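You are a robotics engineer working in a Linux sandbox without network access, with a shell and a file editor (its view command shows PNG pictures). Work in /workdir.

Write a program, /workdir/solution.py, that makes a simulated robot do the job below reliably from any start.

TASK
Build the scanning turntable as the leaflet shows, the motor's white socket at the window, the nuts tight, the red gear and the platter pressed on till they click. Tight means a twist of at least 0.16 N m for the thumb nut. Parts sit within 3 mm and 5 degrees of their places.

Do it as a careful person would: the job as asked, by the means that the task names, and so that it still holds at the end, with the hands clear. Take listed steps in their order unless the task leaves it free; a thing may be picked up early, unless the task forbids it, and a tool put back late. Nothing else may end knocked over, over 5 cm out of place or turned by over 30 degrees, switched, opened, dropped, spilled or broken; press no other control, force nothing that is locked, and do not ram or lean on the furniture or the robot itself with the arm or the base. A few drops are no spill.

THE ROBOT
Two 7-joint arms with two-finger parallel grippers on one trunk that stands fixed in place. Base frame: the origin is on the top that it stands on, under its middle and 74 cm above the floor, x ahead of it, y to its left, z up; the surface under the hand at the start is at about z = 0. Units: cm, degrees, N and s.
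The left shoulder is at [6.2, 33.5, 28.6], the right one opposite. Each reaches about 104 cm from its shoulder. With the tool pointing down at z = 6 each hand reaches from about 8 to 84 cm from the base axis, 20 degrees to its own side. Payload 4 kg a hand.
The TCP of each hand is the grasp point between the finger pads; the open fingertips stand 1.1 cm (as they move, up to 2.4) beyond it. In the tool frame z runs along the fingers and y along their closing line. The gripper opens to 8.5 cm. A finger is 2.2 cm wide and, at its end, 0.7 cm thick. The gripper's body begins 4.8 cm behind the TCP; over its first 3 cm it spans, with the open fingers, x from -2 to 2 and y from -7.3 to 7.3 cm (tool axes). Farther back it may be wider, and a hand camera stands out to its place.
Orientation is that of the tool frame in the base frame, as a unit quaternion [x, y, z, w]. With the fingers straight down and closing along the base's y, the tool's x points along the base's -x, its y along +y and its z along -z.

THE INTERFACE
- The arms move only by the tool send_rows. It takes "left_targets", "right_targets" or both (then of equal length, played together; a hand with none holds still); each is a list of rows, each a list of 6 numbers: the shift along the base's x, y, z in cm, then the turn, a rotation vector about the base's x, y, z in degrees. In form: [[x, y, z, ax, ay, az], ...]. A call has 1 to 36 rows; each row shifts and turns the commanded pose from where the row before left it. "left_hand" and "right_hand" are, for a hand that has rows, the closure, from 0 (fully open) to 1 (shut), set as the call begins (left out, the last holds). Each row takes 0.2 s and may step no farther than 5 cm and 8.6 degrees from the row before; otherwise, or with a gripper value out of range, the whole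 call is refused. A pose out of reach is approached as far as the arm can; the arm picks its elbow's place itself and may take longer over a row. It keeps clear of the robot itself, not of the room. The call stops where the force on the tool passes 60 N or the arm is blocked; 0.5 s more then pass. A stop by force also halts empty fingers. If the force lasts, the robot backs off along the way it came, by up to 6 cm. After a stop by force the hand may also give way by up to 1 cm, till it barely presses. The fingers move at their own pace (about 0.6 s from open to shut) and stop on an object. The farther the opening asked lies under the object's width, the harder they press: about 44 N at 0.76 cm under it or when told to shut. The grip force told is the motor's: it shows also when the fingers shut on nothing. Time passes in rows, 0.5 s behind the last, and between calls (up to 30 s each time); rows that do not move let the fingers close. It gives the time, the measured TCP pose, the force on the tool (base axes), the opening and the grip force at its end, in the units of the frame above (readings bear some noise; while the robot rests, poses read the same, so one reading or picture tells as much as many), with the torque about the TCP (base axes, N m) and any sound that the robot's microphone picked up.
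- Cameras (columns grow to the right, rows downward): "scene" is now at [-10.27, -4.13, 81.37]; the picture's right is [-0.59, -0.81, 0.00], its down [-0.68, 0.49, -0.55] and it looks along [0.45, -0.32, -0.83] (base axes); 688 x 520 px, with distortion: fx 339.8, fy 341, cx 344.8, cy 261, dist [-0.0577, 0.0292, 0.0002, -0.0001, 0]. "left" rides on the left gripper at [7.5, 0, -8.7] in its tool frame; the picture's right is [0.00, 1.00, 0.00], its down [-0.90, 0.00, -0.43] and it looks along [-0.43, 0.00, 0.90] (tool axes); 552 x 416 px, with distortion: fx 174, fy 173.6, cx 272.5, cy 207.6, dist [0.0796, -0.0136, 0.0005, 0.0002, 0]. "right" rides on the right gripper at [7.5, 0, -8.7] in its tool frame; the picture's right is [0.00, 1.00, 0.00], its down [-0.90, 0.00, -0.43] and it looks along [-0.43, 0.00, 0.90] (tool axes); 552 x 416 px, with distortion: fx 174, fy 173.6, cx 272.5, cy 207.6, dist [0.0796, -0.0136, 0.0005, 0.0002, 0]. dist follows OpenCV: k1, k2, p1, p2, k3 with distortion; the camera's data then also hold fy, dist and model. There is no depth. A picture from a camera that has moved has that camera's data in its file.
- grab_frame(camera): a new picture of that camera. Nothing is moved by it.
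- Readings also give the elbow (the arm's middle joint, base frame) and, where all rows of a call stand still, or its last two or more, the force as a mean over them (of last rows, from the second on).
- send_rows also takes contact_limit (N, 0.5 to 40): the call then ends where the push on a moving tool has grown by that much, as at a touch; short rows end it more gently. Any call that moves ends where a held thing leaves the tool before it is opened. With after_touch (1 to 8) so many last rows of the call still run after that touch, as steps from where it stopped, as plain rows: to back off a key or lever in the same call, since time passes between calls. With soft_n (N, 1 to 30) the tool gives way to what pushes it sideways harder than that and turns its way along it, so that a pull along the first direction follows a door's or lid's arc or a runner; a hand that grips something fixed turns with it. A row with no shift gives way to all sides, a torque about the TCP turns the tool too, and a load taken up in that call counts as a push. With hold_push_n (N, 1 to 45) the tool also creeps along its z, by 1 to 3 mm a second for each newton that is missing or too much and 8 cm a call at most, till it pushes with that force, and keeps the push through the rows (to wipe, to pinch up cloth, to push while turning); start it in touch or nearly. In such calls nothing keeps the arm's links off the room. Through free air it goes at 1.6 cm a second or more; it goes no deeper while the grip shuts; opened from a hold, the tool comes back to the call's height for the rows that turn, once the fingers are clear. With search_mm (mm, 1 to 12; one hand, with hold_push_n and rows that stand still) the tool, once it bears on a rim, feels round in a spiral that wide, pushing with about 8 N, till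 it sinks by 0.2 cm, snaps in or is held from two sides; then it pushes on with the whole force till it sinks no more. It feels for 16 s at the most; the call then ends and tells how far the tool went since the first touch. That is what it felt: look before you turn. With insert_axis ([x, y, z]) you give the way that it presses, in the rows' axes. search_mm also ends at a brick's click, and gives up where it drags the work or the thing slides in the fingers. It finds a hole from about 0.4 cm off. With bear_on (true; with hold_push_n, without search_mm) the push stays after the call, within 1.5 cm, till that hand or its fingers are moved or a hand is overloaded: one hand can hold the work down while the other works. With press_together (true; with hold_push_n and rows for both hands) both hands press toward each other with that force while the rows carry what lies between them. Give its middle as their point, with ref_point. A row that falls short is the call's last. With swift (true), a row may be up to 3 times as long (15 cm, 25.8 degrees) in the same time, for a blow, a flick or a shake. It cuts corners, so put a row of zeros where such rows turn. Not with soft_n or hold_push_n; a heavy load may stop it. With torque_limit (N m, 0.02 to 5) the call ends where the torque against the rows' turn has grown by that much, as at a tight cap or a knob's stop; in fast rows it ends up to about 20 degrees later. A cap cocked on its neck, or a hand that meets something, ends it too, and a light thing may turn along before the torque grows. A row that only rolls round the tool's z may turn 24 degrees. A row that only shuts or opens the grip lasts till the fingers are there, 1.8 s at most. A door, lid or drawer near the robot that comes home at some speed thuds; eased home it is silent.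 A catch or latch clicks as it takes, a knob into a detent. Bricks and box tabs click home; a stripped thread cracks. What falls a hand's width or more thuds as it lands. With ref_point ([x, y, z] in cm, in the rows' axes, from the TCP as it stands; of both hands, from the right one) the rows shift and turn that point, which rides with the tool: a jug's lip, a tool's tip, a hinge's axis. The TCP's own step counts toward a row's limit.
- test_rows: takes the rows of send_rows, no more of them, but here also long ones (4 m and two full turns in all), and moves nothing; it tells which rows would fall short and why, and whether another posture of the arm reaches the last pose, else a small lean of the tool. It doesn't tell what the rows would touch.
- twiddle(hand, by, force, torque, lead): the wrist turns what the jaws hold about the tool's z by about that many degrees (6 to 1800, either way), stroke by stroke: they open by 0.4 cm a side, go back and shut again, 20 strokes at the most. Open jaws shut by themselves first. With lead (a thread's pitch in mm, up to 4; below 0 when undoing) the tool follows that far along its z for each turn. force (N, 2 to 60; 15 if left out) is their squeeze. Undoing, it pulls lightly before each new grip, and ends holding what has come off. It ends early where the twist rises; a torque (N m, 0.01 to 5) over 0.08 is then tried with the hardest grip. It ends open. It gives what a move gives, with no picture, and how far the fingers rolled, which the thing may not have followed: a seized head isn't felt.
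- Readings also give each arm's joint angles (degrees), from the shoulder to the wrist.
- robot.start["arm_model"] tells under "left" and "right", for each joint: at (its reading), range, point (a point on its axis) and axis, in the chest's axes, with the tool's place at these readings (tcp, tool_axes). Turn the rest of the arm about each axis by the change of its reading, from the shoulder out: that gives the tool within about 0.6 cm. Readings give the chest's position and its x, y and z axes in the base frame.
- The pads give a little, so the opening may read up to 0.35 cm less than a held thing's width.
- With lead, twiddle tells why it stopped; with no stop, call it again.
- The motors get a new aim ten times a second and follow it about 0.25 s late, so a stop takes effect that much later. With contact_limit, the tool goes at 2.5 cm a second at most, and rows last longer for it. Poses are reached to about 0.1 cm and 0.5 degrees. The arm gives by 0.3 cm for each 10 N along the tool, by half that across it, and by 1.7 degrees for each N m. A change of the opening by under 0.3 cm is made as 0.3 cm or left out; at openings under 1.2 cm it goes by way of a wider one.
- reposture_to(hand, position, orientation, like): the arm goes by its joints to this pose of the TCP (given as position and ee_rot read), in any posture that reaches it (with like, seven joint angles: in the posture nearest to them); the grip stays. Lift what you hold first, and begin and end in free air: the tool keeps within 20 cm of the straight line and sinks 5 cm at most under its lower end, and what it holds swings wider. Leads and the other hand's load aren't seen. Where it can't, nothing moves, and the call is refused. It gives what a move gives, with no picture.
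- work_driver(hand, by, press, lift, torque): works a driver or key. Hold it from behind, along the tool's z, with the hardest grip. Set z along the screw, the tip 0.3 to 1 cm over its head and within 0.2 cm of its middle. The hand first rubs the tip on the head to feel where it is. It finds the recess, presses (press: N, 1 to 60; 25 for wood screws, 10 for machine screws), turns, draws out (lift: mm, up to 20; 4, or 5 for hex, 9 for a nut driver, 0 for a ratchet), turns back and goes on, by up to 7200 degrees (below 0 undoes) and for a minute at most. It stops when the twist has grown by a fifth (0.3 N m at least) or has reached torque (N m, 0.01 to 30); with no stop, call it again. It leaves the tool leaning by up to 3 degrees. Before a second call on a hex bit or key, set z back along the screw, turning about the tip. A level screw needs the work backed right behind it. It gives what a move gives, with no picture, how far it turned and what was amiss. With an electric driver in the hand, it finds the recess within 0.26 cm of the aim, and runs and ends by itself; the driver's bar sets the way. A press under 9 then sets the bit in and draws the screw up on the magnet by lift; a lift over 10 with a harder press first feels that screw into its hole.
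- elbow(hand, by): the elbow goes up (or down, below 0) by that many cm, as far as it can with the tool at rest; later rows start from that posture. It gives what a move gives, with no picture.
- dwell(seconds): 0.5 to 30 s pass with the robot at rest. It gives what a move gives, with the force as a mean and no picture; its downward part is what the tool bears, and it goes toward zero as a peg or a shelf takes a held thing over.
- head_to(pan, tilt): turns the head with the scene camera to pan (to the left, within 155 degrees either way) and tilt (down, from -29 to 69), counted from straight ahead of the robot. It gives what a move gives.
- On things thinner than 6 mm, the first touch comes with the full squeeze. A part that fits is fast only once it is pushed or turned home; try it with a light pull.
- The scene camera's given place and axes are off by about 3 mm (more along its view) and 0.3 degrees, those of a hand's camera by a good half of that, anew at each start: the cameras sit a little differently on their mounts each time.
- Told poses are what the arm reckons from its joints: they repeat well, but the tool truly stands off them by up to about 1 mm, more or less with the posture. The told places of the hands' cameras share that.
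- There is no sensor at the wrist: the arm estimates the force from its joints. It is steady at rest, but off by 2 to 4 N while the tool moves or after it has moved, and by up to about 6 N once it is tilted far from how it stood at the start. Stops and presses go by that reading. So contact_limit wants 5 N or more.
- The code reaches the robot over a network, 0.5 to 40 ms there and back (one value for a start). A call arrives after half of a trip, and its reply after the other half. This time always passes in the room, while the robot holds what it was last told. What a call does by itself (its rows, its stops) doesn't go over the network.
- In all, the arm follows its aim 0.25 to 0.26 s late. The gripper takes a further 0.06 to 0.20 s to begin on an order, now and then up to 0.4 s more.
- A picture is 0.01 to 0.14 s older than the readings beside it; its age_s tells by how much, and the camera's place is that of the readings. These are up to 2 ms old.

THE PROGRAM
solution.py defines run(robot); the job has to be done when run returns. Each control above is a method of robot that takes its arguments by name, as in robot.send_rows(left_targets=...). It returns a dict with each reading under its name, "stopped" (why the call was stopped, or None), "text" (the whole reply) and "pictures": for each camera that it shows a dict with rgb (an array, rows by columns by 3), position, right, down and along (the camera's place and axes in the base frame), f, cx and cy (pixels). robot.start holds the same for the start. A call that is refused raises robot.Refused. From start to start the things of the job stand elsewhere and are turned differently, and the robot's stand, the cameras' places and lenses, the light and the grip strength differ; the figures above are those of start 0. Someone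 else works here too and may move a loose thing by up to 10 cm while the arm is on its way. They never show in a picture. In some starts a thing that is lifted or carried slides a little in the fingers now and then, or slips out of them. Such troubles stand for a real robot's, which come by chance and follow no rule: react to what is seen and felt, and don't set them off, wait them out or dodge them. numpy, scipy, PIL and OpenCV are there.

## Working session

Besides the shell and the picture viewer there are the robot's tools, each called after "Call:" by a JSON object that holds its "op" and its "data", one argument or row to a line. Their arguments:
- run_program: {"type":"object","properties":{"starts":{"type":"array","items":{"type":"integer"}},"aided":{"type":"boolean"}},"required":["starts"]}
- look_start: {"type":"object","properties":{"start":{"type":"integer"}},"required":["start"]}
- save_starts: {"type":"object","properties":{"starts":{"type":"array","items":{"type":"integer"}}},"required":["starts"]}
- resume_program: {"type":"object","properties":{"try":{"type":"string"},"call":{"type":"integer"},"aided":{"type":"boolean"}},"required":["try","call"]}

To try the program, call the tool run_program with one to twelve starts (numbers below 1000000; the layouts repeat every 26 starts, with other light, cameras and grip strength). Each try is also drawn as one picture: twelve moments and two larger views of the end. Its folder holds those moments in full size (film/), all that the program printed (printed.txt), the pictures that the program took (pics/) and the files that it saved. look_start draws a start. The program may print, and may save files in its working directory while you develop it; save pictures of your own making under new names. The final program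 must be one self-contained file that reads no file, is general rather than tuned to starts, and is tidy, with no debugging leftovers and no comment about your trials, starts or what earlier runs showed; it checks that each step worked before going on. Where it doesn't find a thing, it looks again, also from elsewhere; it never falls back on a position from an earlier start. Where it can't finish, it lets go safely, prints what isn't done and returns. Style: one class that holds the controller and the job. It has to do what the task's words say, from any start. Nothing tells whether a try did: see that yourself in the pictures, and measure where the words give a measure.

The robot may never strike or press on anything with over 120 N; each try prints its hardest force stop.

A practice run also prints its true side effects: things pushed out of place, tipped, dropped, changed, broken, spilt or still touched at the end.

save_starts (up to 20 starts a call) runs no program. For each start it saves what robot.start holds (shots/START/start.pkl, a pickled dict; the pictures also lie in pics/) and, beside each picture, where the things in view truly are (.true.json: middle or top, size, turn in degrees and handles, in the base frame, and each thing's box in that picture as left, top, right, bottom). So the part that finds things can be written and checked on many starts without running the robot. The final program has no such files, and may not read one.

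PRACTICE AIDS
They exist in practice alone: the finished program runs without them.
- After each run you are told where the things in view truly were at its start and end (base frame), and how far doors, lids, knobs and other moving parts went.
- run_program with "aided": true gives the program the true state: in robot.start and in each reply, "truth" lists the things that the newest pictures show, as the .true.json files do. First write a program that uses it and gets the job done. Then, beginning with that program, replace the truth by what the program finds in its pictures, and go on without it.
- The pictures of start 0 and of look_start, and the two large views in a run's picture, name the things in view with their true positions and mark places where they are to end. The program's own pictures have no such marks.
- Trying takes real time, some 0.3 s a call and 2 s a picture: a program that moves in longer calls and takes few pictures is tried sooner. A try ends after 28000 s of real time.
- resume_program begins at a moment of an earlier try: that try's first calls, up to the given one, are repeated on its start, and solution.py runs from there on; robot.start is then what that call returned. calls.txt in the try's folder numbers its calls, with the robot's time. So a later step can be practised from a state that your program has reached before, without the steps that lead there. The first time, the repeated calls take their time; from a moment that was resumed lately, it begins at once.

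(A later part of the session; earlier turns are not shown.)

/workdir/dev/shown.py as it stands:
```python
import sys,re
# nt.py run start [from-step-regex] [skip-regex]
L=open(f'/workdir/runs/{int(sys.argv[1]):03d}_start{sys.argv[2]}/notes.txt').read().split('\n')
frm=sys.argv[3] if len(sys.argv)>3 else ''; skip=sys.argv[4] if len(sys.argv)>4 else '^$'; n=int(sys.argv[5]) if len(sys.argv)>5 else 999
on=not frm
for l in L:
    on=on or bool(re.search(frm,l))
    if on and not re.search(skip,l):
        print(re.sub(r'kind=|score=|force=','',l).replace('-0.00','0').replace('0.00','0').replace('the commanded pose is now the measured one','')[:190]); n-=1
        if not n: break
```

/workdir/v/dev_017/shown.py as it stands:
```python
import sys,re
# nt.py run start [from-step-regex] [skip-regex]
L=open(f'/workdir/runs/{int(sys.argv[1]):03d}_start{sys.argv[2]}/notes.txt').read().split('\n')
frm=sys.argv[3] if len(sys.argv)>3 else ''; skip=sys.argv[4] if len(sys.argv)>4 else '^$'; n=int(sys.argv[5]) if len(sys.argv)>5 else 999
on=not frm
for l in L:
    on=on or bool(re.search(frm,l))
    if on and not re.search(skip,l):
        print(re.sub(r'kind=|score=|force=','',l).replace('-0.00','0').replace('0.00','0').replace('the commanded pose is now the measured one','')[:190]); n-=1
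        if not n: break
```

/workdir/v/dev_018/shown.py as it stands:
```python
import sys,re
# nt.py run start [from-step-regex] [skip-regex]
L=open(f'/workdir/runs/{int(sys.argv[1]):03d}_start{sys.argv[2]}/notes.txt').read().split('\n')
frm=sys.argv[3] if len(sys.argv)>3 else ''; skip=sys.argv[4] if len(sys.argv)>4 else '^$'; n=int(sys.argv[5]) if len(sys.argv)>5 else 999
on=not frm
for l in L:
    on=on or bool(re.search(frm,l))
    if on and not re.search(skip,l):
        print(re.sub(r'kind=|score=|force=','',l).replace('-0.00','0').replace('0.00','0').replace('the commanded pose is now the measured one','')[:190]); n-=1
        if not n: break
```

Call:
{"op": "run_program", "data": {
  "starts": [125,112,118,110,116,120,123,105,122,115,128,109],
  "aided": true
}}

```text
start 125: the program ran to its end; ended at 1607 s after 850 calls; force stops 0; side effects: none; picture: runs/020_start125/film.png
truly, at the start (base frame, cm): turntable base middle [45.0, -17.1, 5.6], turned 0.0 degrees; turntable motor middle [32.8, -29.1, 4.3], turned 90.0 degrees; nylon spacer middle [57.5, -29.1, 2.1], turned 0.0 degrees; planet bearing middle [62.8, -29.1, 2.4], turned 0.0 degrees; planet gear middle [75.4, -31.3, 1.8], turned -74.0 degrees; nylon spacer middle [57.5, -24.3, 2.1], turned 0.0 degrees; planet bearing middle [62.8, -24.3, 2.4], turned 0.0 degrees; planet gear middle [75.6, -20.3, 1.8], turned 65.0 degrees; nylon spacer middle [57.5, -19.5, 2.1], turned 0.0 degrees; planet bearing middle [62.8, -19.5, 2.4], turned 0.0 degrees; planet gear middle [71.7, -10.0, 1.8], turned 126.0 degrees; ring gear middle [19.3, -25.9, 2.3], turned 0.0 degrees; gear bridge middle [60.0, -11.0, 1.9], turned 0.0 degrees; sun gear middle [33.2, -22.6, 2.6], turned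 0.0 degrees; thumb nut middle [35.1, -35.2, 0.7], turned -36.0 degrees; thumb nut middle [40.0, -36.1, 0.7], turned 146.0 degrees
truly, at the end (base frame, cm): turntable base middle [44.9, -16.8, 5.6], turned -6.0 degrees; turntable motor middle [44.9, -17.1, 5.5], turned -7.0 degrees; nylon spacer middle [48.0, -19.0, 6.2], turned 101.0 degrees; planet bearing middle [48.0, -19.0, 7.0], turned 130.0 degrees; planet gear middle [48.0, -19.0, 7.3], turned 57.0 degrees; nylon spacer middle [41.5, -18.4, 6.2], turned -5.0 degrees; planet bearing middle [41.5, -18.3, 7.0], turned -5.0 degrees; nylon spacer middle [45.3, -13.1, 6.2], turned -78.0 degrees; planet bearing middle [45.3, -13.0, 7.0], turned -96.0 degrees; planet gear middle [45.3, -13.0, 7.3], turned 17.0 degrees; ring gear middle [44.9, -16.9, 7.7], turned -117.0 degrees; gear bridge middle [44.1, -17.2, 8.0], turned 115.0 degrees; sun gear middle [44.9, -16.8, 7.8], turned -7.0 degrees; thumb nut middle [41.5, -18.3, 9.5], turned 67.0 degrees; thumb nut middle [48.0, -19.0, 9.5], turned 117.0 degrees; thumb nut middle [45.3, -13.1, 9.5], turned -18.0 degrees
nut: the nut won't come tight
nut: the nut won't come tight
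The turntable is built.

start 112: the program ran to its end; ended at 1638 s after 912 calls; force stops 0; side effects: none; picture: runs/020_start112/film.png
truly, at the start (base frame, cm): turntable base middle [44.9, -11.6, 5.6], turned -175.0 degrees; turntable motor middle [30.6, -31.7, 4.3], turned -11.0 degrees; nylon spacer middle [57.5, -29.1, 2.1], turned 0.0 degrees; planet bearing middle [62.8, -29.1, 2.4], turned 0.0 degrees; planet gear middle [73.7, -30.2, 1.8], turned 85.0 degrees; nylon spacer middle [57.5, -24.3, 2.1], turned 0.0 degrees; planet bearing middle [62.8, -24.3, 2.4], turned 0.0 degrees; planet gear middle [70.0, -20.9, 1.8], turned 0.0 degrees; nylon spacer middle [57.5, -19.5, 2.1], turned 0.0 degrees; planet bearing middle [62.8, -19.5, 2.4], turned 0.0 degrees; planet gear middle [78.9, -12.6, 1.5], turned -85.0 degrees; ring gear middle [19.3, -25.9, 2.3], turned 0.0 degrees; gear bridge middle [60.0, -11.0, 1.9], turned 0.0 degrees; sun gear middle [33.2, -22.6, 2.6], turned 0.0 degrees; thumb nut middle [36.2, -28.6, 1.9], turned -126.0 degrees; thumb nut middle [41.8, -34.5, 1.2], turned 0.0 degrees
truly, at the end (base frame, cm): turntable base middle [44.6, -11.7, 5.6], turned -179.0 degrees; turntable motor middle [44.6, -11.4, 5.5], turned -178.0 degrees; nylon spacer middle [41.3, -9.8, 6.2], turned -14.0 degrees; planet bearing middle [41.3, -9.8, 7.0], turned -14.0 degrees; planet gear middle [47.8, -9.7, 7.3], turned 101.0 degrees; nylon spacer middle [47.8, -9.7, 6.2], turned 2.0 degrees; planet bearing middle [47.8, -9.7, 7.0], turned 2.0 degrees; planet gear middle [44.7, -15.4, 7.3], turned 62.0 degrees; nylon spacer middle [44.7, -15.4, 6.2], turned 115.0 degrees; planet bearing middle [44.7, -15.4, 7.0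], turned 62.0 degrees; planet gear middle [41.3, -9.9, 7.3], turned -117.0 degrees; ring gear middle [44.6, -11.7, 7.7], turned -88.0 degrees; gear bridge middle [45.4, -11.1, 8.0], turned -59.0 degrees; sun gear middle [44.6, -11.6, 7.8], turned 2.0 degrees; thumb nut middle [47.8, -9.7, 9.5], turned -122.0 degrees; thumb nut middle [41.3, -9.9, 9.5], turned 83.0 degrees
spacer: the spacer has slid in the fingers
spacer: the spacer is no longer where it was seen
ring: the ring slipped out of the fingers
The turntable is built.

start 118: the program ran to its end; ended at 992 s after 641 calls; force stops 0; side effects: none; picture: runs/020_start118/film.png
truly, at the start (base frame, cm): turntable base middle [45.0, -17.1, 5.6], turned 0.0 degrees; turntable motor middle [31.2, -32.4, 4.3], turned 154.0 degrees; nylon spacer middle [57.5, -29.1, 2.1], turned 0.0 degrees; planet bearing middle [62.8, -29.1, 2.4], turned 0.0 degrees; planet gear middle [78.8, -30.9, 1.5], turned -3.0 degrees; nylon spacer middle [57.5, -24.3, 2.1], turned 0.0 degrees; planet bearing middle [62.8, -24.3, 2.4], turned 0.0 degrees; planet gear middle [70.0, -20.9, 1.8], turned 0.0 degrees; nylon spacer middle [57.5, -19.5, 2.1], turned 0.0 degrees; planet bearing middle [62.8, -19.5, 2.4], turned 0.0 degrees; planet gear middle [77.3, -11.5, 1.8], turned 129.0 degrees; ring gear middle [19.3, -25.9, 2.3], turned 0.0 degrees; gear bridge middle [59.4, -10.1, 1.9], turned 179.0 degrees; sun gear middle [30.7, -22.4, 2.6], turned -55.0 degrees; thumb nut middle [37.3, -34.1, 1.0], turned -162.0 degrees; thumb nut middle [44.3, -32.3, 1.9], turned 70.0 degrees
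truly, at the end (base frame, cm): turntable base middle [44.6, -16.8, 5.6], turned -3.0 degrees; turntable motor middle [44.6, -17.0, 5.5], turned -3.0 degrees; nylon spacer middle [47.7, -18.8, 6.2], turned 1.0 degrees; planet bearing middle [41.3, -18.5, 7.0], turned 12.0 degrees; planet gear middle [78.9, -30.9, 1.5], turned -3.0 degrees; nylon spacer middle [41.3, -18.5, 6.2], turned -1.0 degrees; planet bearing middle [44.8, -13.0, 7.0], turned -89.0 degrees; planet gear middle [70.0, -20.9, 1.8], turned 0.0 degrees; nylon spacer middle [44.8, -13.0, 6.2], turned -77.0 degrees; planet bearing middle [49.0, -15.8, 2.8], turned 112.0 degrees; planet gear middle [77.3, -11.5, 1.8], turned 129.0 degrees; ring gear middle [19.3, -25.9, 2.3], turned 0.0 degrees; gear bridge middle [59.4, -10.1, 1.9], turned 179.0 degrees; sun gear middle [44.6, -16.8, 7.8], turned -63.0 degrees; thumb nut middle [37.3, -34.2, 1.0], turned -163.0 degrees; thumb nut middle [44.3, -32.3, 1.9], turned 70.0 degrees
motor: the motor is no longer where it was seen
sun: the sun has slid in the fingers
bearing: the bearing has slid in the fingers
bearing: the bearing slipped out of the fingers
bearing: the bearing lies where the hand can't take it
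bearing: no bearing is to be seen
bearing: no bearing is to be seen
bearing: the bearing lies where the hand can't take it
bearing: the bearing is no longer where it was seen
bearing: the bearing is no longer where it was seen
bearing: the bearing is no longer where it was seen
Stopped: the bearing could not be mounted. Not mounted: bearing, planet, planet, planet, ring, bridge, nut, nut, nut, platter.

start 110: the program ran to its end; ended at 1803 s after 1026 calls; force stops 0; side effects: none; picture: runs/020_start110/film.png
truly, at the start (base frame, cm): turntable base middle [45.0, -17.1, 5.6], turned 0.0 degrees; turntable motor middle [34.5, -29.2, 4.3], turned -8.0 degrees; nylon spacer middle [57.5, -29.1, 2.1], turned 0.0 degrees; planet bearing middle [62.8, -29.1, 2.4], turned 0.0 degrees; planet gear middle [78.5, -32.8, 1.4], turned 82.0 degrees; nylon spacer middle [57.5, -24.3, 2.1], turned 0.0 degrees; planet bearing middle [62.8, -24.3, 2.4], turned 0.0 degrees; planet gear middle [70.0, -20.9, 1.8], turned 0.0 degrees; nylon spacer middle [57.5, -19.5, 2.1], turned 0.0 degrees; planet bearing middle [62.8, -19.5, 2.4], turned 0.0 degrees; planet gear middle [69.8, -9.2, 1.8], turned 21.0 degrees; ring gear middle [19.3, -25.9, 2.3], turned 0.0 degrees; gear bridge middle [60.0, -11.0, 1.9], turned 0.0 degrees; sun gear middle [33.2, -22.6, 2.6], turned 0.0 degrees; thumb nut middle [36.5, -36.2, 0.7], turned -156.0 degrees; thumb nut middle [42.8, -34.1, 1.0], turned -153.0 degrees
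truly, at the end (base frame, cm): turntable base middle [44.9, -17.0, 5.6], turned -4.0 degrees; turntable motor middle [44.9, -17.3, 5.5], turned -5.0 degrees; nylon spacer middle [48.0, -19.2, 6.2], turned 115.0 degrees; planet bearing middle [48.0, -19.1, 7.0], turned 131.0 degrees; planet gear middle [48.0, -19.1, 7.3], turned 59.0 degrees; nylon spacer middle [41.6, -18.7, 6.2], turned -3.0 degrees; planet bearing middle [41.6, -18.7, 7.0], turned -3.0 degrees; planet gear middle [45.1, -13.3, 7.3], turned -100.0 degrees; nylon spacer middle [45.1, -13.3, 6.2], turned -77.0 degrees; planet bearing middle [45.2, -13.3, 7.0], turned -94.0 degrees; planet gear middle [41.6, -18.7, 7.3], turned 19.0 degrees; ring gear middle [44.9, -17.0, 7.7], turned -70.0 degrees; gear bridge middle [45.0, -16.2, 8.0], turned -4.0 degrees; sun gear middle [44.9, -17.0, 7.8], turned -6.0 degrees; thumb nut middle [45.2, -13.3, 9.5], turned 177.0 degrees; thumb nut middle [41.5, -18.7, 9.5], turned -43.0 degrees
spacer: the spacer has slid in the fingers
spacer: the spacer slipped out of the fingers
planet: the planet has slid in the fingers
ring: the ring slipped out of the fingers
nut: the nut has slid in the fingers
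nut: no nut is to be seen
The turntable is built.

start 116: the program ran to its end; ended at 974 s after 728 calls; force stops 0; side effects: none; picture: runs/020_start116/film.png
truly, at the start (base frame, cm): turntable base middle [36.9, -6.5, 5.6], turned 137.0 degrees; turntable motor middle [54.0, -6.1, 4.3], turned -133.0 degrees; nylon spacer middle [36.0, 10.8, 2.1], turned 137.0 degrees; planet bearing middle [32.2, 14.5, 2.4], turned 137.0 degrees; planet gear middle [23.4, 25.9, 1.8], turned 124.0 degrees; nylon spacer middle [32.7, 7.3, 2.1], turned 137.0 degrees; planet bearing middle [28.9, 11.0, 2.4], turned 137.0 degrees; planet gear middle [19.6, 16.9, 1.8], turned -138.0 degrees; nylon spacer middle [29.4, 3.8, 2.1], turned 137.0 degrees; planet bearing middle [25.6, 7.5, 2.4], turned 137.0 degrees; planet gear middle [15.7, 7.5, 1.8], turned 137.0 degrees; ring gear middle [61.7, -17.7, 2.3], turned 137.0 degrees; gear bridge middle [21.2, -2.2, 1.9], turned -140.0 degrees; sun gear middle [49.3, -10.5, 2.6], turned 137.0 degrees; thumb nut middle [53.8, 1.8, 0.7], turned -90.0 degrees; thumb nut middle [47.1, 7.3, 1.0], turned 0.0 degrees
truly, at the end (base frame, cm): turntable base middle [36.7, -6.3, 5.6], turned 139.0 degrees; turntable motor middle [36.9, -6.1, 5.5], turned 139.0 degrees; nylon spacer middle [35.5, -2.8, 6.2], turned 39.0 degrees; planet bearing middle [35.5, -2.8, 7.0], turned 18.0 degrees; planet gear middle [35.6, -2.8, 7.3], turned -31.0 degrees; nylon spacer middle [40.5, -7.0, 6.2], turned -136.0 degrees; planet bearing middle [40.4, -7.0, 7.0], turned -128.0 degrees; planet gear middle [40.4, -7.0, 7.3], turned -52.0 degrees; nylon spacer middle [34.3, -9.1, 6.2], turned 127.0 degrees; planet gear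 middle [34.3, -9.1, 7.3], turned 109.0 degrees; ring gear middle [31.2, -2.1, 6.5], turned 153.0 degrees; gear bridge middle [21.2, -2.2, 1.9], turned -140.0 degrees; sun gear middle [36.7, -6.3, 7.8], turned 154.0 degrees; thumb nut middle [53.8, 1.8, 0.7], turned -90.0 degrees; thumb nut middle [47.1, 7.3, 1.0], turned 1.0 degrees; thumb nut middle [38.9, 8.5, 1.9], turned -111.0 degrees
motor: the motor is no longer where it was seen
ring: the ring slipped out of the fingers
ring: no ring is to be seen
ring: no ring is to be seen
ring: no ring is to be seen
ring: no ring is to be seen
ring: no ring is to be seen
ring: no ring is to be seen
Stopped: the ring could not be mounted. Not mounted: ring, bridge, nut, nut, nut, platter.

start 120: the program ran to its end; ended at 1497 s after 796 calls; force stops 0; side effects: none; picture: runs/020_start120/film.png
truly, at the start (base frame, cm): turntable base middle [45.1, -17.0, 5.6], turned 0.0 degrees; turntable motor middle [32.9, -29.0, 4.3], turned 90.0 degrees; nylon spacer middle [57.6, -28.9, 2.1], turned 0.0 degrees; planet bearing middle [62.9, -28.9, 2.4], turned 0.0 degrees; planet gear middle [76.7, -31.4, 1.8], turned 114.0 degrees; nylon spacer middle [57.6, -24.1, 2.1], turned 0.0 degrees; planet bearing middle [62.9, -24.1, 2.4], turned 0.0 degrees; planet gear middle [76.8, -22.4, 1.8], turned -154.0 degrees; nylon spacer middle [57.6, -19.3, 2.1], turned 0.0 degrees; planet bearing middle [62.9, -19.3, 2.4], turned 0.0 degrees; planet gear middle [76.5, -13.1, 1.8], turned -161.0 degrees; ring gear middle [21.8, -28.4, 2.3], turned 0.0 degrees; gear bridge middle [67.8, -8.6, 1.9], turned 96.0 degrees; sun gear middle [33.3, -22.5, 2.6], turned 0.0 degrees; thumb nut middle [35.9, -34.2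, 1.0], turned -69.0 degrees; thumb nut middle [45.1, -30.0, 1.9], turned 0.0 degrees
truly, at the end (base frame, cm): turntable base middle [44.9, -16.9, 5.6], turned 0.0 degrees; turntable motor middle [45.0, -17.2, 5.5], turned 1.0 degrees; nylon spacer middle [48.2, -18.8, 6.2], turned 108.0 degrees; planet bearing middle [48.2, -18.8, 7.0], turned 121.0 degrees; planet gear middle [48.2, -18.8, 7.3], turned 99.0 degrees; nylon spacer middle [41.7, -18.8, 6.2], turned 0.0 degrees; planet bearing middle [41.7, -18.8, 7.0], turned 0.0 degrees; planet gear middle [41.7, -18.8, 7.3], turned -143.0 degrees; nylon spacer middle [45.0, -13.2, 6.2], turned -72.0 degrees; planet bearing middle [45.0, -13.2, 7.0], turned -89.0 degrees; ring gear middle [45.0, -16.9, 7.7], turned 44.0 degrees; gear bridge middle [44.1, -17.4, 8.0], turned 120.0 degrees; sun gear middle [44.9, -17.0, 7.8], turned 2.0 degrees; thumb nut middle [48.2, -18.8, 9.5], turned 145.0 degrees; thumb nut middle [44.9, -13.2, 9.5], turned -60.0 degrees; thumb nut middle [41.7, -18.8, 9.5], turned -157.0 degrees
ring: the ring is no longer where it was seen
The turntable is built.

start 123: the program ran to its end; ended at 1484 s after 792 calls; force stops 0; side effects: none; picture: runs/020_start123/film.png
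truly, at the start (base frame, cm): turntable base middle [45.4, -12.7, 5.6], turned -91.0 degrees; turntable motor middle [32.8, -29.1, 4.3], turned 90.0 degrees; nylon spacer middle [57.5, -29.1, 2.1], turned 0.0 degrees; planet bearing middle [62.8, -29.1, 2.4], turned 0.0 degrees; planet gear middle [69.4, -26.7, 1.8], turned -125.0 degrees; nylon spacer middle [57.5, -24.3, 2.1], turned 0.0 degrees; planet bearing middle [62.8, -24.3, 2.4], turned 0.0 degrees; planet gear middle [78.6, -22.5, 1.6], turned -29.0 degrees; nylon spacer middle [57.5, -19.5, 2.1], turned 0.0 degrees; planet bearing middle [62.8, -19.5, 2.4], turned 0.0 degrees; planet gear middle [70.0, -12.7, 1.8], turned 0.0 degrees; ring gear middle [19.3, -25.9, 2.3], turned 0.0 degrees; gear bridge middle [60.0, -11.0, 1.9], turned 0.0 degrees; sun gear middle [33.2, -22.6, 2.6], turned 0.0 degrees; thumb nut middle [37.6, -34.3, 1.0], turned -71.0 degrees; thumb nut middle [45.8, -34.1, 1.0], turned -120.0 degrees
truly, at the end (base frame, cm): turntable base middle [45.5, -12.7, 5.6], turned -92.0 degrees; turntable motor middle [45.2, -12.7, 5.5], turned -91.0 degrees; nylon spacer middle [43.5, -15.9, 6.2], turned 15.0 degrees; planet bearing middle [43.5, -15.9, 7.0], turned 28.0 degrees; planet gear middle [43.7, -9.4, 7.3], turned 168.0 degrees; nylon spacer middle [43.7, -9.5, 6.2], turned -47.0 degrees; planet bearing middle [43.7, -9.4, 7.0], turned -62.0 degrees; nylon spacer middle [49.2, -12.9, 6.2], turned 15.0 degrees; planet bearing middle [49.2, -12.9, 7.0], turned -2.0 degrees; planet gear middle [49.2, -12.9, 7.3], turned -13.0 degrees; ring gear middle [45.5, -12.8, 7.7], turned -107.0 degrees; gear bridge middle [45.0, -12.0, 8.0], turned 28.0 degrees; sun gear middle [45.5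, -12.8, 7.8], turned -1.0 degrees; thumb nut middle [43.7, -9.4, 9.5], turned -39.0 degrees; thumb nut middle [49.2, -12.9, 9.5], turned 124.0 degrees; thumb nut middle [43.5, -15.9, 9.5], turned -120.0 degrees
The turntable is built.

start 105: the program ran to its end; ended at 1552 s after 830 calls; force stops 0; side effects: none; picture: runs/020_start105/film.png
truly, at the start (base frame, cm): turntable base middle [44.9, -14.9, 5.6], turned 4.0 degrees; turntable motor middle [32.7, -36.4, 3.1], turned -108.0 degrees; nylon spacer middle [57.8, -28.4, 2.1], turned 1.0 degrees; planet bearing middle [63.1, -28.3, 2.4], turned 1.0 degrees; planet gear middle [72.3, -31.6, 1.8], turned -143.0 degrees; nylon spacer middle [57.7, -23.6, 2.1], turned 1.0 degrees; planet bearing middle [63.0, -23.5, 2.4], turned 1.0 degrees; planet gear middle [74.0, -22.2, 1.8], turned 129.0 degrees; nylon spacer middle [57.7, -18.8, 2.1], turned 1.0 degrees; planet bearing middle [63.0, -18.7, 2.4], turned 1.0 degrees; planet gear middle [72.6, -9.5, 1.8], turned -13.0 degrees; ring gear middle [19.5, -25.5, 2.3], turned 1.0 degrees; gear bridge middle [60.1, -10.2, 1.9], turned 1.0 degrees; sun gear middle [33.4, -22.1, 2.6], turned 1.0 degrees; thumb nut middle [38.5, -36.6, 0.7], turned -25.0 degrees; thumb nut middle [41.6, -28.4, 1.9], turned -105.0 degrees
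truly, at the end (base frame, cm): turntable base middle [45.0, -15.0, 5.6], turned 3.0 degrees; turntable motor middle [45.1, -15.3, 5.5], turned 3.0 degrees; nylon spacer middle [48.3, -16.7, 6.2], turned 110.0 degrees; planet bearing middle [48.3, -16.7, 7.1], turned 134.0 degrees; planet gear middle [48.3, -16.7, 7.4], turned -1.0 degrees; nylon spacer middle [41.9, -17.0, 6.2], turned 4.0 degrees; planet bearing middle [41.9, -17.0, 7.0], turned 4.0 degrees; planet gear middle [41.9, -17.0, 7.3], turned 139.0 degrees; nylon spacer middle [44.8, -11.2, 6.2], turned -78.0 degrees; planet bearing middle [44.8, -11.2, 7.0], turned -86.0 degrees; planet gear middle [44.8, -11.2, 7.3], turned 42.0 degrees; ring gear middle [45.0, -15.0, 7.7], turned -80.0 degrees; gear bridge middle [45.0, -14.0, 8.1], turned 2.0 degrees; sun gear middle [45.0, -15.0, 7.8], turned 6.0 degrees; thumb nut middle [41.8, -17.0, 9.5], turned 0.0 degrees; thumb nut middle [44.8, -11.2, 9.5], turned -132.0 degrees
sun: the sun is no longer where it was seen
nut: the nut has slid in the fingers
The turntable is built.

start 122: the program ran to its end; ended at 1437 s after 786 calls; force stops 0; side effects: none; picture: runs/020_start122/film.png
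truly, at the start (base frame, cm): turntable base middle [42.1, 0.0, 5.6], turned 90.0 degrees; turntable motor middle [61.8, -7.9, 3.1], turned 130.0 degrees; nylon spacer middle [54.1, 12.5, 2.1], turned 90.0 degrees; planet bearing middle [54.1, 17.8, 2.4], turned 90.0 degrees; planet gear middle [57.4, 31.9, 1.8], turned 78.0 degrees; nylon spacer middle [49.3, 12.5, 2.1], turned 90.0 degrees; planet bearing middle [49.3, 17.8, 2.4], turned 90.0 degrees; planet gear middle [41.4, 31.4, 1.8], turned -3.0 degrees; nylon spacer middle [44.5, 12.5, 2.1], turned 90.0 degrees; planet bearing middle [44.5, 17.8, 2.4], turned 90.0 degrees; planet gear middle [34.1, 33.4, 1.7], turned -1.0 degrees; ring gear middle [50.9, -25.7, 2.3], turned 90.0 degrees; gear bridge middle [34.0, 15.1, 1.9], turned -93.0 degrees; sun gear middle [47.6, -11.8, 2.6], turned 90.0 degrees; thumb nut middle [55.1, -6.0, 1.9], turned 90.0 degrees; thumb nut middle [57.0, -0.5, 1.9], turned 27.0 degrees
truly, at the end (base frame, cm): turntable base middle [42.3, 0.0, 5.6], turned 90.0 degrees; turntable motor middle [42.5, 0.0, 5.5], turned 90.0 degrees; nylon spacer middle [44.1, 3.2, 6.2], turned 89.0 degrees; planet bearing middle [44.2, 3.2, 7.0], turned 89.0 degrees; planet gear middle [44.1, -3.3, 7.3], turned -163.0 degrees; nylon spacer middle [44.1, -3.3, 6.2], turned 131.0 degrees; planet bearing middle [44.1, -3.3, 7.1], turned 148.0 degrees; planet gear middle [38.5, 0.0, 7.3], turned -62.0 degrees; nylon spacer middle [38.5, -0.1, 6.2], turned 61.0 degrees; planet bearing middle [38.5, 0.0, 7.0], turned 44.0 degrees; planet gear middle [44.2, 3.2, 7.3], turned -22.0 degrees; ring gear middle [42.3, 0.0, 7.7], turned 115.0 degrees; gear bridge middle [42.7, -0.8, 8.1], turned -150.0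 degrees; sun gear middle [42.2, 0.0, 7.8], turned 106.0 degrees; thumb nut middle [38.5, 0.0, 9.5], turned 94.0 degrees; thumb nut middle [44.2, 3.2, 9.5], turned 28.0 degrees
The turntable is built.

start 115: the program ran to its end; ended at 1477 s after 801 calls; force stops 0; side effects: none; picture: runs/020_start115/film.png
truly, at the start (base frame, cm): turntable base middle [42.8, -2.0, 5.6], turned 90.0 degrees; turntable motor middle [54.8, -14.2, 4.3], turned -180.0 degrees; nylon spacer middle [54.8, 10.6, 2.1], turned 90.0 degrees; planet bearing middle [54.8, 15.9, 2.4], turned 90.0 degrees; planet gear middle [59.1, 27.0, 1.7], turned -77.0 degrees; nylon spacer middle [50.0, 10.6, 2.1], turned 90.0 degrees; planet bearing middle [50.0, 15.9, 2.4], turned 90.0 degrees; planet gear middle [46.8, 26.4, 1.8], turned 50.0 degrees; nylon spacer middle [45.2, 10.5, 2.1], turned 90.0 degrees; planet bearing middle [45.2, 15.8, 2.4], turned 90.0 degrees; planet gear middle [34.8, 22.6, 1.8], turned -147.0 degrees; ring gear middle [51.7, -27.6, 2.3], turned 90.0 degrees; gear bridge middle [34.6, 11.9, 1.9], turned 164.0 degrees; sun gear middle [48.3, -13.7, 2.6], turned 90.0 degrees; thumb nut middle [55.8, -7.9, 1.9], turned 90.0 degrees; thumb nut middle [55.8, -1.9, 1.9], turned 90.0 degrees
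truly, at the end (base frame, cm): turntable base middle [38.5, -3.3, 5.6], turned 104.0 degrees; turntable motor middle [38.7, -3.2, 5.5], turned 104.0 degrees; nylon spacer middle [39.6, 0.3, 6.2], turned 100.0 degrees; planet bearing middle [39.5, 0.3, 7.0], turned 104.0 degrees; planet gear middle [39.5, 0.3, 7.3], turned 101.0 degrees; nylon spacer middle [41.1, -6.1, 6.2], turned 148.0 degrees; planet bearing middle [41.1, -6.0, 7.0], turned 177.0 degrees; planet gear middle [41.1, -6.0, 7.3], turned 121.0 degrees; nylon spacer middle [34.9, -4.2, 6.2], turned 89.0 degrees; planet bearing middle [34.9, -4.2, 7.0], turned 58.0 degrees; planet gear middle [34.9, -4.2, 7.3], turned 162.0 degrees; ring gear middle [38.5, -3.3, 7.7], turned 133.0 degrees; gear bridge middle [37.5, -3.6, 8.0], turned 104.0 degrees; sun gear middle [38.4, -3.3, 7.8], turned 107.0 degrees; thumb nut middle [41.1, -6.0, 9.5], turned 113.0 degrees; thumb nut middle [34.8, -4.3, 9.5], turned 88.0 degrees
nut: the nut did not go onto its seat
nut: the base has been moved
The turntable is built.

start 128: the program ran to its end; ended at 1399 s after 757 calls; force stops 0; side effects: none; picture: runs/020_start128/film.png
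truly, at the start (base frame, cm): turntable base middle [45.0, -17.1, 5.6], turned 0.0 degrees; turntable motor middle [32.4, -32.4, 4.3], turned 51.0 degrees; nylon spacer middle [57.5, -29.1, 2.1], turned 0.0 degrees; planet bearing middle [62.8, -29.1, 2.4], turned 0.0 degrees; planet gear middle [69.1, -33.8, 1.6], turned -22.0 degrees; nylon spacer middle [57.5, -24.3, 2.1], turned 0.0 degrees; planet bearing middle [62.8, -24.3, 2.4], turned 0.0 degrees; planet gear middle [76.6, -20.2, 1.8], turned -27.0 degrees; nylon spacer middle [57.5, -19.5, 2.1], turned 0.0 degrees; planet bearing middle [62.8, -19.5, 2.4], turned 0.0 degrees; planet gear middle [74.8, -10.1, 1.8], turned 86.0 degrees; ring gear middle [19.3, -25.9, 2.3], turned 0.0 degrees; gear bridge middle [61.2, -7.5, 1.9], turned 6.0 degrees; sun gear middle [33.2, -22.6, 2.6], turned 0.0 degrees; thumb nut middle [38.6, -35.7, 0.7], turned -110.0 degrees; thumb nut middle [42.6, -27.5, 1.9], turned -171.0 degrees
truly, at the end (base frame, cm): turntable base middle [44.6, -17.4, 5.6], turned 0.0 degrees; turntable motor middle [44.6, -17.7, 5.5], turned 1.0 degrees; nylon spacer middle [47.8, -19.3, 6.2], turned 107.0 degrees; planet bearing middle [47.9, -19.3, 7.0], turned 122.0 degrees; planet gear middle [47.8, -19.3, 7.3], turned 37.0 degrees; nylon spacer middle [41.3, -19.3, 6.2], turned 2.0 degrees; planet bearing middle [41.4, -19.3, 7.0], turned -1.0 degrees; planet gear middle [41.4, -19.3, 7.3], turned -23.0 degrees; nylon spacer middle [44.5, -13.7, 6.2], turned -71.0 degrees; planet bearing middle [44.6, -13.7, 7.0], turned -90.0 degrees; planet gear middle [44.6, -13.7, 7.3], turned 137.0 degrees; ring gear middle [44.6, -17.5, 7.7], turned -114.0 degrees; gear bridge middle [44.6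, -16.5, 8.0], turned 0.0 degrees; sun gear middle [44.6, -17.4, 7.8], turned 2.0 degrees; thumb nut middle [47.8, -19.3, 9.5], turned 13.0 degrees; thumb nut middle [44.6, -13.7, 9.5], turned 119.0 degrees
The turntable is built.

start 109: the program ran to its end; ended at 1417 s after 780 calls; force stops 0; side effects: none; picture: runs/020_start109/film.png
truly, at the start (base frame, cm): turntable base middle [41.2, 0.5, 5.6], turned 90.0 degrees; turntable motor middle [53.3, -11.7, 4.3], turned -180.0 degrees; nylon spacer middle [53.1, 13.1, 2.1], turned 90.0 degrees; planet bearing middle [53.0, 18.4, 2.4], turned 90.0 degrees; planet gear middle [54.2, 28.9, 1.8], turned -9.0 degrees; nylon spacer middle [48.3, 13.0, 2.1], turned 90.0 degrees; planet bearing middle [48.2, 18.3, 2.4], turned 90.0 degrees; planet gear middle [45.6, 29.1, 1.8], turned 104.0 degrees; nylon spacer middle [43.5, 13.0, 2.1], turned 90.0 degrees; planet bearing middle [43.4, 18.3, 2.4], turned 90.0 degrees; planet gear middle [36.6, 25.4, 1.8], turned 90.0 degrees; ring gear middle [50.2, -25.2, 2.3], turned 90.0 degrees; gear bridge middle [34.9, 15.4, 1.9], turned 90.0 degrees; sun gear middle [46.8, -11.3, 2.6], turned 90.0 degrees; thumb nut middle [61.8, -9.5, 0.7], turned 60.0 degrees; thumb nut middle [52.0, 1.7, 1.9], turned 1.0 degrees
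truly, at the end (base frame, cm): turntable base middle [40.4, 0.0, 5.6], turned 88.0 degrees; turntable motor middle [40.7, 0.0, 5.5], turned 89.0 degrees; nylon spacer middle [42.5, 3.2, 6.2], turned 89.0 degrees; planet bearing middle [42.5, 3.2, 7.0], turned 87.0 degrees; planet gear middle [42.5, 3.1, 7.3], turned -6.0 degrees; nylon spacer middle [42.2, -3.4, 6.2], turned 134.0 degrees; planet bearing middle [42.2, -3.3, 7.0], turned 134.0 degrees; planet gear middle [42.2, -3.3, 7.3], turned 156.0 degrees; nylon spacer middle [36.7, 0.1, 6.2], turned 60.0 degrees; planet bearing middle [36.7, 0.2, 7.0], turned 42.0 degrees; planet gear middle [36.7, 0.1, 7.3], turned 14.0 degrees; ring gear middle [40.5, 0.0, 7.7], turned 113.0 degrees; gear bridge middle [39.5, 0.0, 8.0], turned 88.0 degrees; sun gear middle [40.4, 0.0, 7.8], turned 106.0 degrees; thumb nut middle [42.4, 3.2, 9.5], turned 59.0 degrees; thumb nut middle [36.7, 0.1, 9.5], turned 5.0 degrees
ring: the ring is no longer where it was seen
The turntable is built.
```

```bash
cd /workdir; for s in 110 112 116 118; do echo "-- $s"; grep -B2 "left the tool" runs/020_start$s/notes.txt | grep -v " base " | cut -c1-75,150-260; done; echo; grep -h "has slid" -B1 runs/020_start*/notes.txt | grep " held " | cut -c1-190
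```

```text
-- 110
291 c214 #56 last look kind=spacer score=0.60 moved=[0.00 0.00]
296 c220 #56 grip kind=spacer gap=1.41 off=[-0.06 0.09 -0.02]
298 c221 #56 EVENT control=send_rows stopped=stopped in row 4 (right hand):heard=None tool=[52.77 -26.53 13.31 yaw-30.0 tilt180] force=[1.00 0.60 -0.50]
--
781 c622 #145 last look kind=ring score=0.50 moved=[0.00 -0.10]
788 c629 #145 grip kind=ring gap=0.36 off=[0.08 0.06 0.14]
789 c630 #145 EVENT control=send_rows stopped=stopped in row 4 (right hand) heard=None tool=[29.63 -22.92 15.02 yaw-43.8 tilt180] force=[1.80 -0.50 -0.40]
-- 112
459 c356 #90 press high=0.54 clicked=False force=[-7.70 -3.70 25.90]
462 c357 #90 press high=-0.15 clicked=False force=[-9.80 -4.20 37.10]
463 c358 #90 EVENT control=send_rows stopped=stopped in row 1 (right hand):heard=None tool=[47.77 -9.25 9.82 yaw21.6 tilt180] force=[-0.40 0.40 1.40]
--
711 c580 #137 last look kind=ring score=0.52 moved=[0.10 0.00]
718 c587 #137 grip kind=ring gap=0.35 off=[0.00 0.03 0.16]
720 c588 #137 EVENT control=send_rows stopped=stopped in row 4 (right hand) heard=None tool=[74.33 -33.98 15.09 yaw1.8 tilt180] force=[0.80 -0.60 0.40]
-- 116
655 c517 #124 last look kind=ring score=0.55 moved=[0.00 0.00]
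662 c524 #124 grip kind=ring gap=0.36 off=[-0.03 0.04 0.12]
666 c526 #124 EVENT control=send_rows stopped=stopped in row 10 (right hande heard=None tool=[30.16 -10.25 17.01 yaw30.3 tilt179] force=[1.00 -1.00 -1.00]
-- 118
396 c290 #80 held kind=bearing score=0.98 moved=[-0.02 -0.13 -0.00 0.00 0.0
396 c290 #80 TROUBLE what=the bearing has slid in the fingers
398 c291 #80 EVENT control=send_rows stopped=stopped in row 5 (right hand):heard=thud tool=[49.21 -21.34 14.68 yaw-44.8 tilt180] force=[-0.70 1.40 -0.50]
--
506 c356 #99 press high=1.77 clicked=False force=[-7.30 -5.20 30.30]
509 c357 #99 press high=-0.09 clicked=False force=[-9.90 -1.60 36.50]
510 c358 #99 EVENT control=send_rows stopped=stopped in row 1 (right hand):heard=None tool=[44.73 -13.12 9.91 yaw12.7 tilt180] force=[2.10 2.00 -0.20]

1258 c726 #161 held kind=nut score=0.75 moved=[-0.10 0.22 -0.00 -0.02 -0.02 0.00] far=0.83 way=0.46 true=d[-8.73 2.85 -4.41]tilt0yaw1.0
270 c199 #52 held kind=spacer score=0.25 moved=[0.02 0.11 0.00 -0.01 -0.00 0.00] far=0.32 way=0.62 true=d[0.02 -0.01 -0.06]tilt0yaw105.0
683 c543 #129 held kind=planet score=0.58 moved=[0.02 -0.08 0.00 -0.12 -0.13 0.00] far=0.72 way=0.69 true=d[-0.35 0.15 0.43]tilt0yaw-41.0
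936 c748 #179 held kind=nut score=1.07 moved=[-0.03 0.01 -0.00 0.01 0.09 -0.00] far=1.20 way=0.41 true=d[0.03 0.06 0.03]tilt1yaw-158.0
201 c130 #36 held kind=spacer score=0.20 moved=[-0.05 0.05 -0.00 0.02 -0.01 0.00] far=0.52 way=0.84 true=d[0.05 0.02 0.03]tilt1yaw50.0
217 c121 #42 held kind=sun score=0.90 moved=[0.04 0.06 -0.00 0.01 -0.02 0.00] far=1.21 way=0.45 true=d[0.06 0.04 -0.01]tilt0yaw-60.0
396 c290 #80 held kind=bearing score=0.98 moved=[-0.02 -0.13 -0.00 0.00 0.00 0.00] far=1.05 way=0.40 true=d[0.02 -0.04 -0.24]tilt0yaw-88.0
```

```bash
cd /workdir; python dev/shown.py 20 125 '=== nut' ' (base|teeth|elbow|held|last|grip) ' 60 | sed 's/joints=.*//' | cut -c1-170; echo; python dev/shown.py 20 115 '=== nut' ' (teeth|elbow|twiddle|tighten|last|grip) ' 44 | cut -c1-170
```

```text
702 c572 #126 === nut post=0 cpu=90.53
713 c578 #129 inspect nut 1.12 colour=0.99 frame=[53.87 -30.99 1.20 yaw0.0 tilt0] true=d[-13.87 -5.11 -1.20]tilt180yaw146.0
736 c600 #132 lowered nut foot=8.30 off=[-0.01 0.04] [-0.40 1.40 4.10]
802 c606 #132 twiddle high=0.54 off=[0.04 0.09] stopped=None rolled=900 
872 c608 #132 twiddle high=0.47 off=[0.14 0.11] stopped=None rolled=900 
911 c610 #132 twiddle high=0.44 off=[0.03 0.06] stopped=the twist at the wrist rose to the torque asked for rolled=322.00 
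923 c612 #132 twiddle high=0.45 off=[0.03 0.06] stopped=the twist at the wrist rose to the torque asked for rolled=2.00 
936 c614 #132 twiddle high=0.46 off=[0.06 0.06] stopped=the twist at the wrist rose to the torque asked for rolled=0 
948 c616 #132 twiddle high=0.47 off=[0.06 0.05] stopped=the twist at the wrist rose to the torque asked for rolled=2.00 
948 c617 #132 TROUBLE what=the nut won't come tight
952 c622 #134 on seat nut 0.75 colour=0.87 off=[-0.03 0.05 0.12 1.89 0.61 0] true=d[-5.25 -22.86 -8.80]tilt180yaw146.0
970 c628 #134 twiddle high=0.09 off=[0.04 0.08] stopped=the twist at the wrist rose to the torque asked for rolled=1.00 
973 c631 #134 tighten twist=0.14 rest=0.18 z=11.88 gap=2.42
974 c632 #134 tighten twist=0.15 rest=0.18 z=11.86 gap=2.42
976 c633 #134 tighten twist=0.17 rest=0.18 z=11.86 gap=2.42
977 c634 #134 tighten twist=0.26 rest=0.18 z=11.84 gap=2.42
978 c635 #134 tighten twist=0.33 rest=0.18 z=11.80 gap=2.42
985 c642 #136 on seat nut 0.75 colour=0.91 off=[-0.05 0.04 0.16 1.69 0.96 0] true=d[-5.27 -22.90 -8.80]tilt180yaw146.0
985 c642 #136 === nut post=1 cpu=97.21
994 c648 #139 inspect nut 1.17 colour=0.76 frame=[35.17 -35.32 0 yaw0.0 tilt0] true=d[-0.07 0.12 0]tilt0yaw-36.0
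1018 c670 #142 lowered nut foot=8.29 off=[-0.10 0.05] [-3.50 0.40 2.40]
1084 c675 #142 twiddle high=0.43 off=[-0.02 0.06] stopped=None rolled=900 
1144 c677 #142 twiddle high=0.24 off=[-0.06 0.15] stopped=None rolled=770 
1196 c679 #142 twiddle high=0.17 off=[-0.04 0.10] stopped=the twist at the wrist rose to the torque asked for rolled=450 
1199 c682 #142 tighten twist=0.32 rest=0.13 z=11.99 gap=2.42
1205 c689 #144 on seat nut 0.72 colour=0.93 off=[-0.05 0.04 0.08 0.12 0.78 0] true=d[-0.06 0.20 0]tilt0yaw68.0
1205 c689 #144 === nut post=2 cpu=102.51
1213 c695 #147 inspect nut 0.92 colour=0.57 frame=[40 -36.20 1.40 yaw0.0 tilt180] true=d[0 0.10 0]tilt180yaw146.0
1213 c695 #147 relay way=[42.00 -0.70 0] pick=[40.95 -36.20 3.12 yaw-0.0 tilt138] put=[49.21 -32.53 3.82 yaw30.0 tilt132]
1248 c719 #151 inspect nut 0.68 colour=0.81 frame=[50.52 -31.88 2.41 yaw120.9 tilt90] true=d[-0.02 0.22 0]tilt90yaw121.0
1248 c719 #151 relay way=[-48.00 0.35 0] pick=[53.11 -30.33 3.88 yaw30.9 tilt138] put=[50.02 -32.06 4.22 yaw30.0 tilt132]
1279 c742 #155 inspect nut 1.16 colour=0.98 frame=[51.36 -31.30 1.20 yaw0.0 tilt0] true=d[-0.06 0.20 0]tilt0yaw63.0
1306 c763 #158 lowered nut foot=8.31 off=[-0.06 -0.01] [-1.00 -0.70 1.60]
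1372 c769 #158 twiddle high=0.65 off=[0.05 0.05] stopped=None rolled=900 
1443 c771 #158 twiddle high=0.44 off=[0.03 0.11] stopped=None rolled=900 
1483 c773 #158 twiddle high=0.37 off=[0.09 0.04] stopped=the twist at the wrist rose to the torque asked for rolled=341.00 
1495 c775 #158 twiddle high=0.36 off=[0.11 0] stopped=the twist at the wrist rose to the torque asked for rolled=1.00 
1507 c777 #158 twiddle high=0.36 off=[0.14 -0.05] stopped=the twist at the wrist rose to the torque asked for rolled=0 
1519 c779 #158 twiddle high=0.33 off=[0.11 -0.05] stopped=the twist at the wrist rose to the torque asked for rolled=0 
1520 c780 #158 TROUBLE what=the nut won't come tight
1524 c785 #160 on seat nut 0.64 colour=0.92 off=[-0.01 -0.03 0.07 -1.02 -1.12 0] true=d[-0.10 0.07 0]tilt0yaw117.0
1541 c791 #160 twiddle high=0.10 off=[0.10 -0.12] stopped=the twist at the wrist rose to the torque asked for rolled=0 
1544 c794 #160 tighten twist=0.26 rest=0.05 z=11.90 gap=2.42
1545 c795 #160 tighten twist=0.28 rest=0.05 z=11.88 gap=2.42
1546 c796 #160 tighten twist=0.40 rest=0.05 z=11.83 gap=2.42
1552 c803 #162 on seat nut 0.67 colour=0.92 off=[-0.03 0.06 0.06 1.69 -0.21 0] true=d[-0.07 0.15 0]tilt0yaw117.0
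1552 c803 #162 === platter post=None cpu=112.39
1558 c809 #165 inspect platter 1.27 colour=1.00 frame=[28.52 -12.02 1.20 yaw0.0 tilt0] true=None
1583 c831 #167 lowered platter foot=6.97 off=[-0.03 0.01] [-0.60 0.60 -0.50]
1591 c840 #168 touch platter high=0.09 [-0.70 -0.30 -0.40]
1594 c841 #168 press high=0.05 clicked=False [-6.20 -1.40 24.50]
1596 c842 #168 EVENT control=send_rows stopped=None heard=snap tool=[45.14 -16.89 15.03 yaw24.5 tilt180] [-7.50 -1.20 32.50]
1596 c842 #168 press high=-0.04 clicked=True [-7.50 -1.20 32.50]
1601 c848 #170 on seat platter 1.28 colour=0.99 off=[-0.04 -0.02 0.12 -0.38 0.07 0] true=None
1607 c850 #170 reposture_to dt=2.60 q3=[0.40 3.10]
1607 c850 #170 end 


685 c566 #126 === nut post=0 cpu=99.52
693 c572 #129 inspect nut 1.17 colour=0.96 frame=[55.82 -1.88 1.20 yaw0.0 tilt0] true=d[-0.02 -0.02 0]tilt0yaw90.0
708 c584 #131 held nut 1.17 moved=[-0.03 0.02 0 -0.10 0.18 0] far=1.19 way=0.19 true=d[-0.02 0.03 0.02]tilt1yaw90.0
708 c584 #131 base 0.58 moved=[-0.04 0.01 -0.08]
711 c587 #132 held nut 1.08 moved=[0.14 0.10 0 -0.05 0.09 0] far=1.11 way=0.23 true=d[-0.03 0.01 -0.31]tilt0yaw89.0
711 c587 #132 base 0.54 moved=[0.02 0 -0.28]
717 c594 #132 lowered nut foot=8.60 off=[0.12 0.01] [-4.40 -1.30 -2.90]
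724 c595 #132 searched foot=8.60 off=[-0.25 -0.04] text=stopped in row 5 (right hand): it sank and bears again, or is held from two sides; 
724 c595 #132 TROUBLE what=the nut did not go onto its seat
726 c599 #133 held nut 0.49 moved=[0.27 0.08 0 0 0.01 0] far=0.52 way=0.35 true=d[-0.34 -0.30 -0.35]tilt31yaw91.0
726 c599 #133 base 0.02 moved=[-0.93 -0.38 0.61]
732 c606 #136 base anew 0.38 moved=[-4.35 -1.35 14.95]
732 c606 #136 TROUBLE what=the base has been moved
774 c618 #139 inspect nut 1.09 colour=0.91 frame=[48.91 -13.66 1.20 yaw0.0 tilt0] true=d[-0.01 -0.04 0]tilt0yaw57.0
788 c630 #141 held nut 1.06 moved=[0 -0.01 0 -0.10 0.18 0] far=1.06 way=0.15 true=d[0.03 0.02 -0.01]tilt1yaw86.0
788 c630 #141 base 0.58 moved=[-0.01 -0.02 -0.17]
791 c633 #142 held nut 1.17 moved=[-0.04 -0.01 0 -0.09 0.17 0] far=1.20 way=0.27 true=d[0.01 -0.04 0.10]tilt2yaw86.0
791 c633 #142 base 0.58 moved=[0.03 0.01 0.06]
797 c640 #142 lowered nut foot=8.26 off=[0 -0.04] [-2.10 -2.80 2.30]
985 c660 #144 base 0.55 moved=[-0.07 -0.04 -0.21]
985 c660 #144 on seat nut 0.77 colour=0.83 off=[0 -0.04 -0.02 -1.54 1.76 0] true=d[0.06 0 0]tilt0yaw88.0
985 c660 #144 === nut post=1 cpu=136.61
993 c666 #147 inspect nut 1.16 colour=0.97 frame=[55.83 -7.86 1.20 yaw0.0 tilt0] true=d[-0.03 -0.04 0]tilt0yaw90.0
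1008 c678 #149 held nut 1.22 moved=[0.02 0 0 -0.15 0.15 0] far=1.25 way=0.14 true=d[0.01 -0.04 -0.01]tilt1yaw105.0
1008 c678 #149 base 0.57 moved=[-0.01 0.01 0.14]
1012 c681 #150 held nut 1.18 moved=[-0.07 -0.03 0 -0.16 0.16 0] far=1.24 way=0.27 true=d[-0.07 -0.06 0.06]tilt0yaw105.0
1012 c681 #150 base 0.54 moved=[0.01 0.03 0.08]
1019 c688 #150 lowered nut foot=8.30 off=[0.01 -0.04] [-1.60 0.20 -1.70]
1204 c708 #152 base 0.55 moved=[0.07 -0.13 -0.37]
1204 c708 #152 on seat nut 0.68 colour=0.71 off=[0.01 -0.01 0.02 -1.83 1.06 0] true=d[0.04 -0.01 0]tilt0yaw112.0
1204 c708 #152 === nut post=2 cpu=141.61
1212 c714 #155 inspect nut 1.13 colour=0.96 frame=[58.49 4.24 1.20 yaw0.0 tilt0] true=d[-17.39 -10.34 7.60]tilt0yaw112.0
1226 c726 #157 held nut 1.24 moved=[0.08 0.10 0 -0.17 0.18 0] far=1.28 way=0.16 true=d[1.77 4.26 -4.46]tilt0yaw88.0
1226 c726 #157 base 0.55 moved=[-0.01 0.02 0.05]
1229 c729 #158 held nut 1.23 moved=[-0.05 -0.08 0 -0.16 0.17 0] far=1.24 way=0.13 true=d[-4.64 -4.56 -2.33]tilt0yaw88.0
1229 c729 #158 base 0.50 moved=[0.02 -0.04 0.06]
1236 c736 #158 lowered nut foot=8.44 off=[0.04 0.08] [-2.60 -0.20 -2.20]
1420 c753 #160 base 0.56 moved=[-0.01 0.07 0.01]
1420 c753 #160 on seat nut 0.62 colour=0.92 off=[-0.01 -0.02 0.03 -0.22 1.13 0] true=d[-4.69 -4.58 0]tilt0yaw88.0
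1420 c753 #160 === platter post=None cpu=146.60
1427 c759 #163 inspect platter 1.37 colour=0.99 frame=[37.69 -18.61 1.20 yaw0.0 tilt0] true=None
1441 c771 #165 held platter 1.16 moved=[0.07 0.07 0 -0.49 0.51 0] far=1.21 way=0.21 true=None
1441 c771 #165 base 0.56 moved=[-0.01 0.03 -0.11]
1450 c781 #165 lowered platter foot=6.94 off=[0.02 0.01] [-1.50 -1.20 1.90]
```

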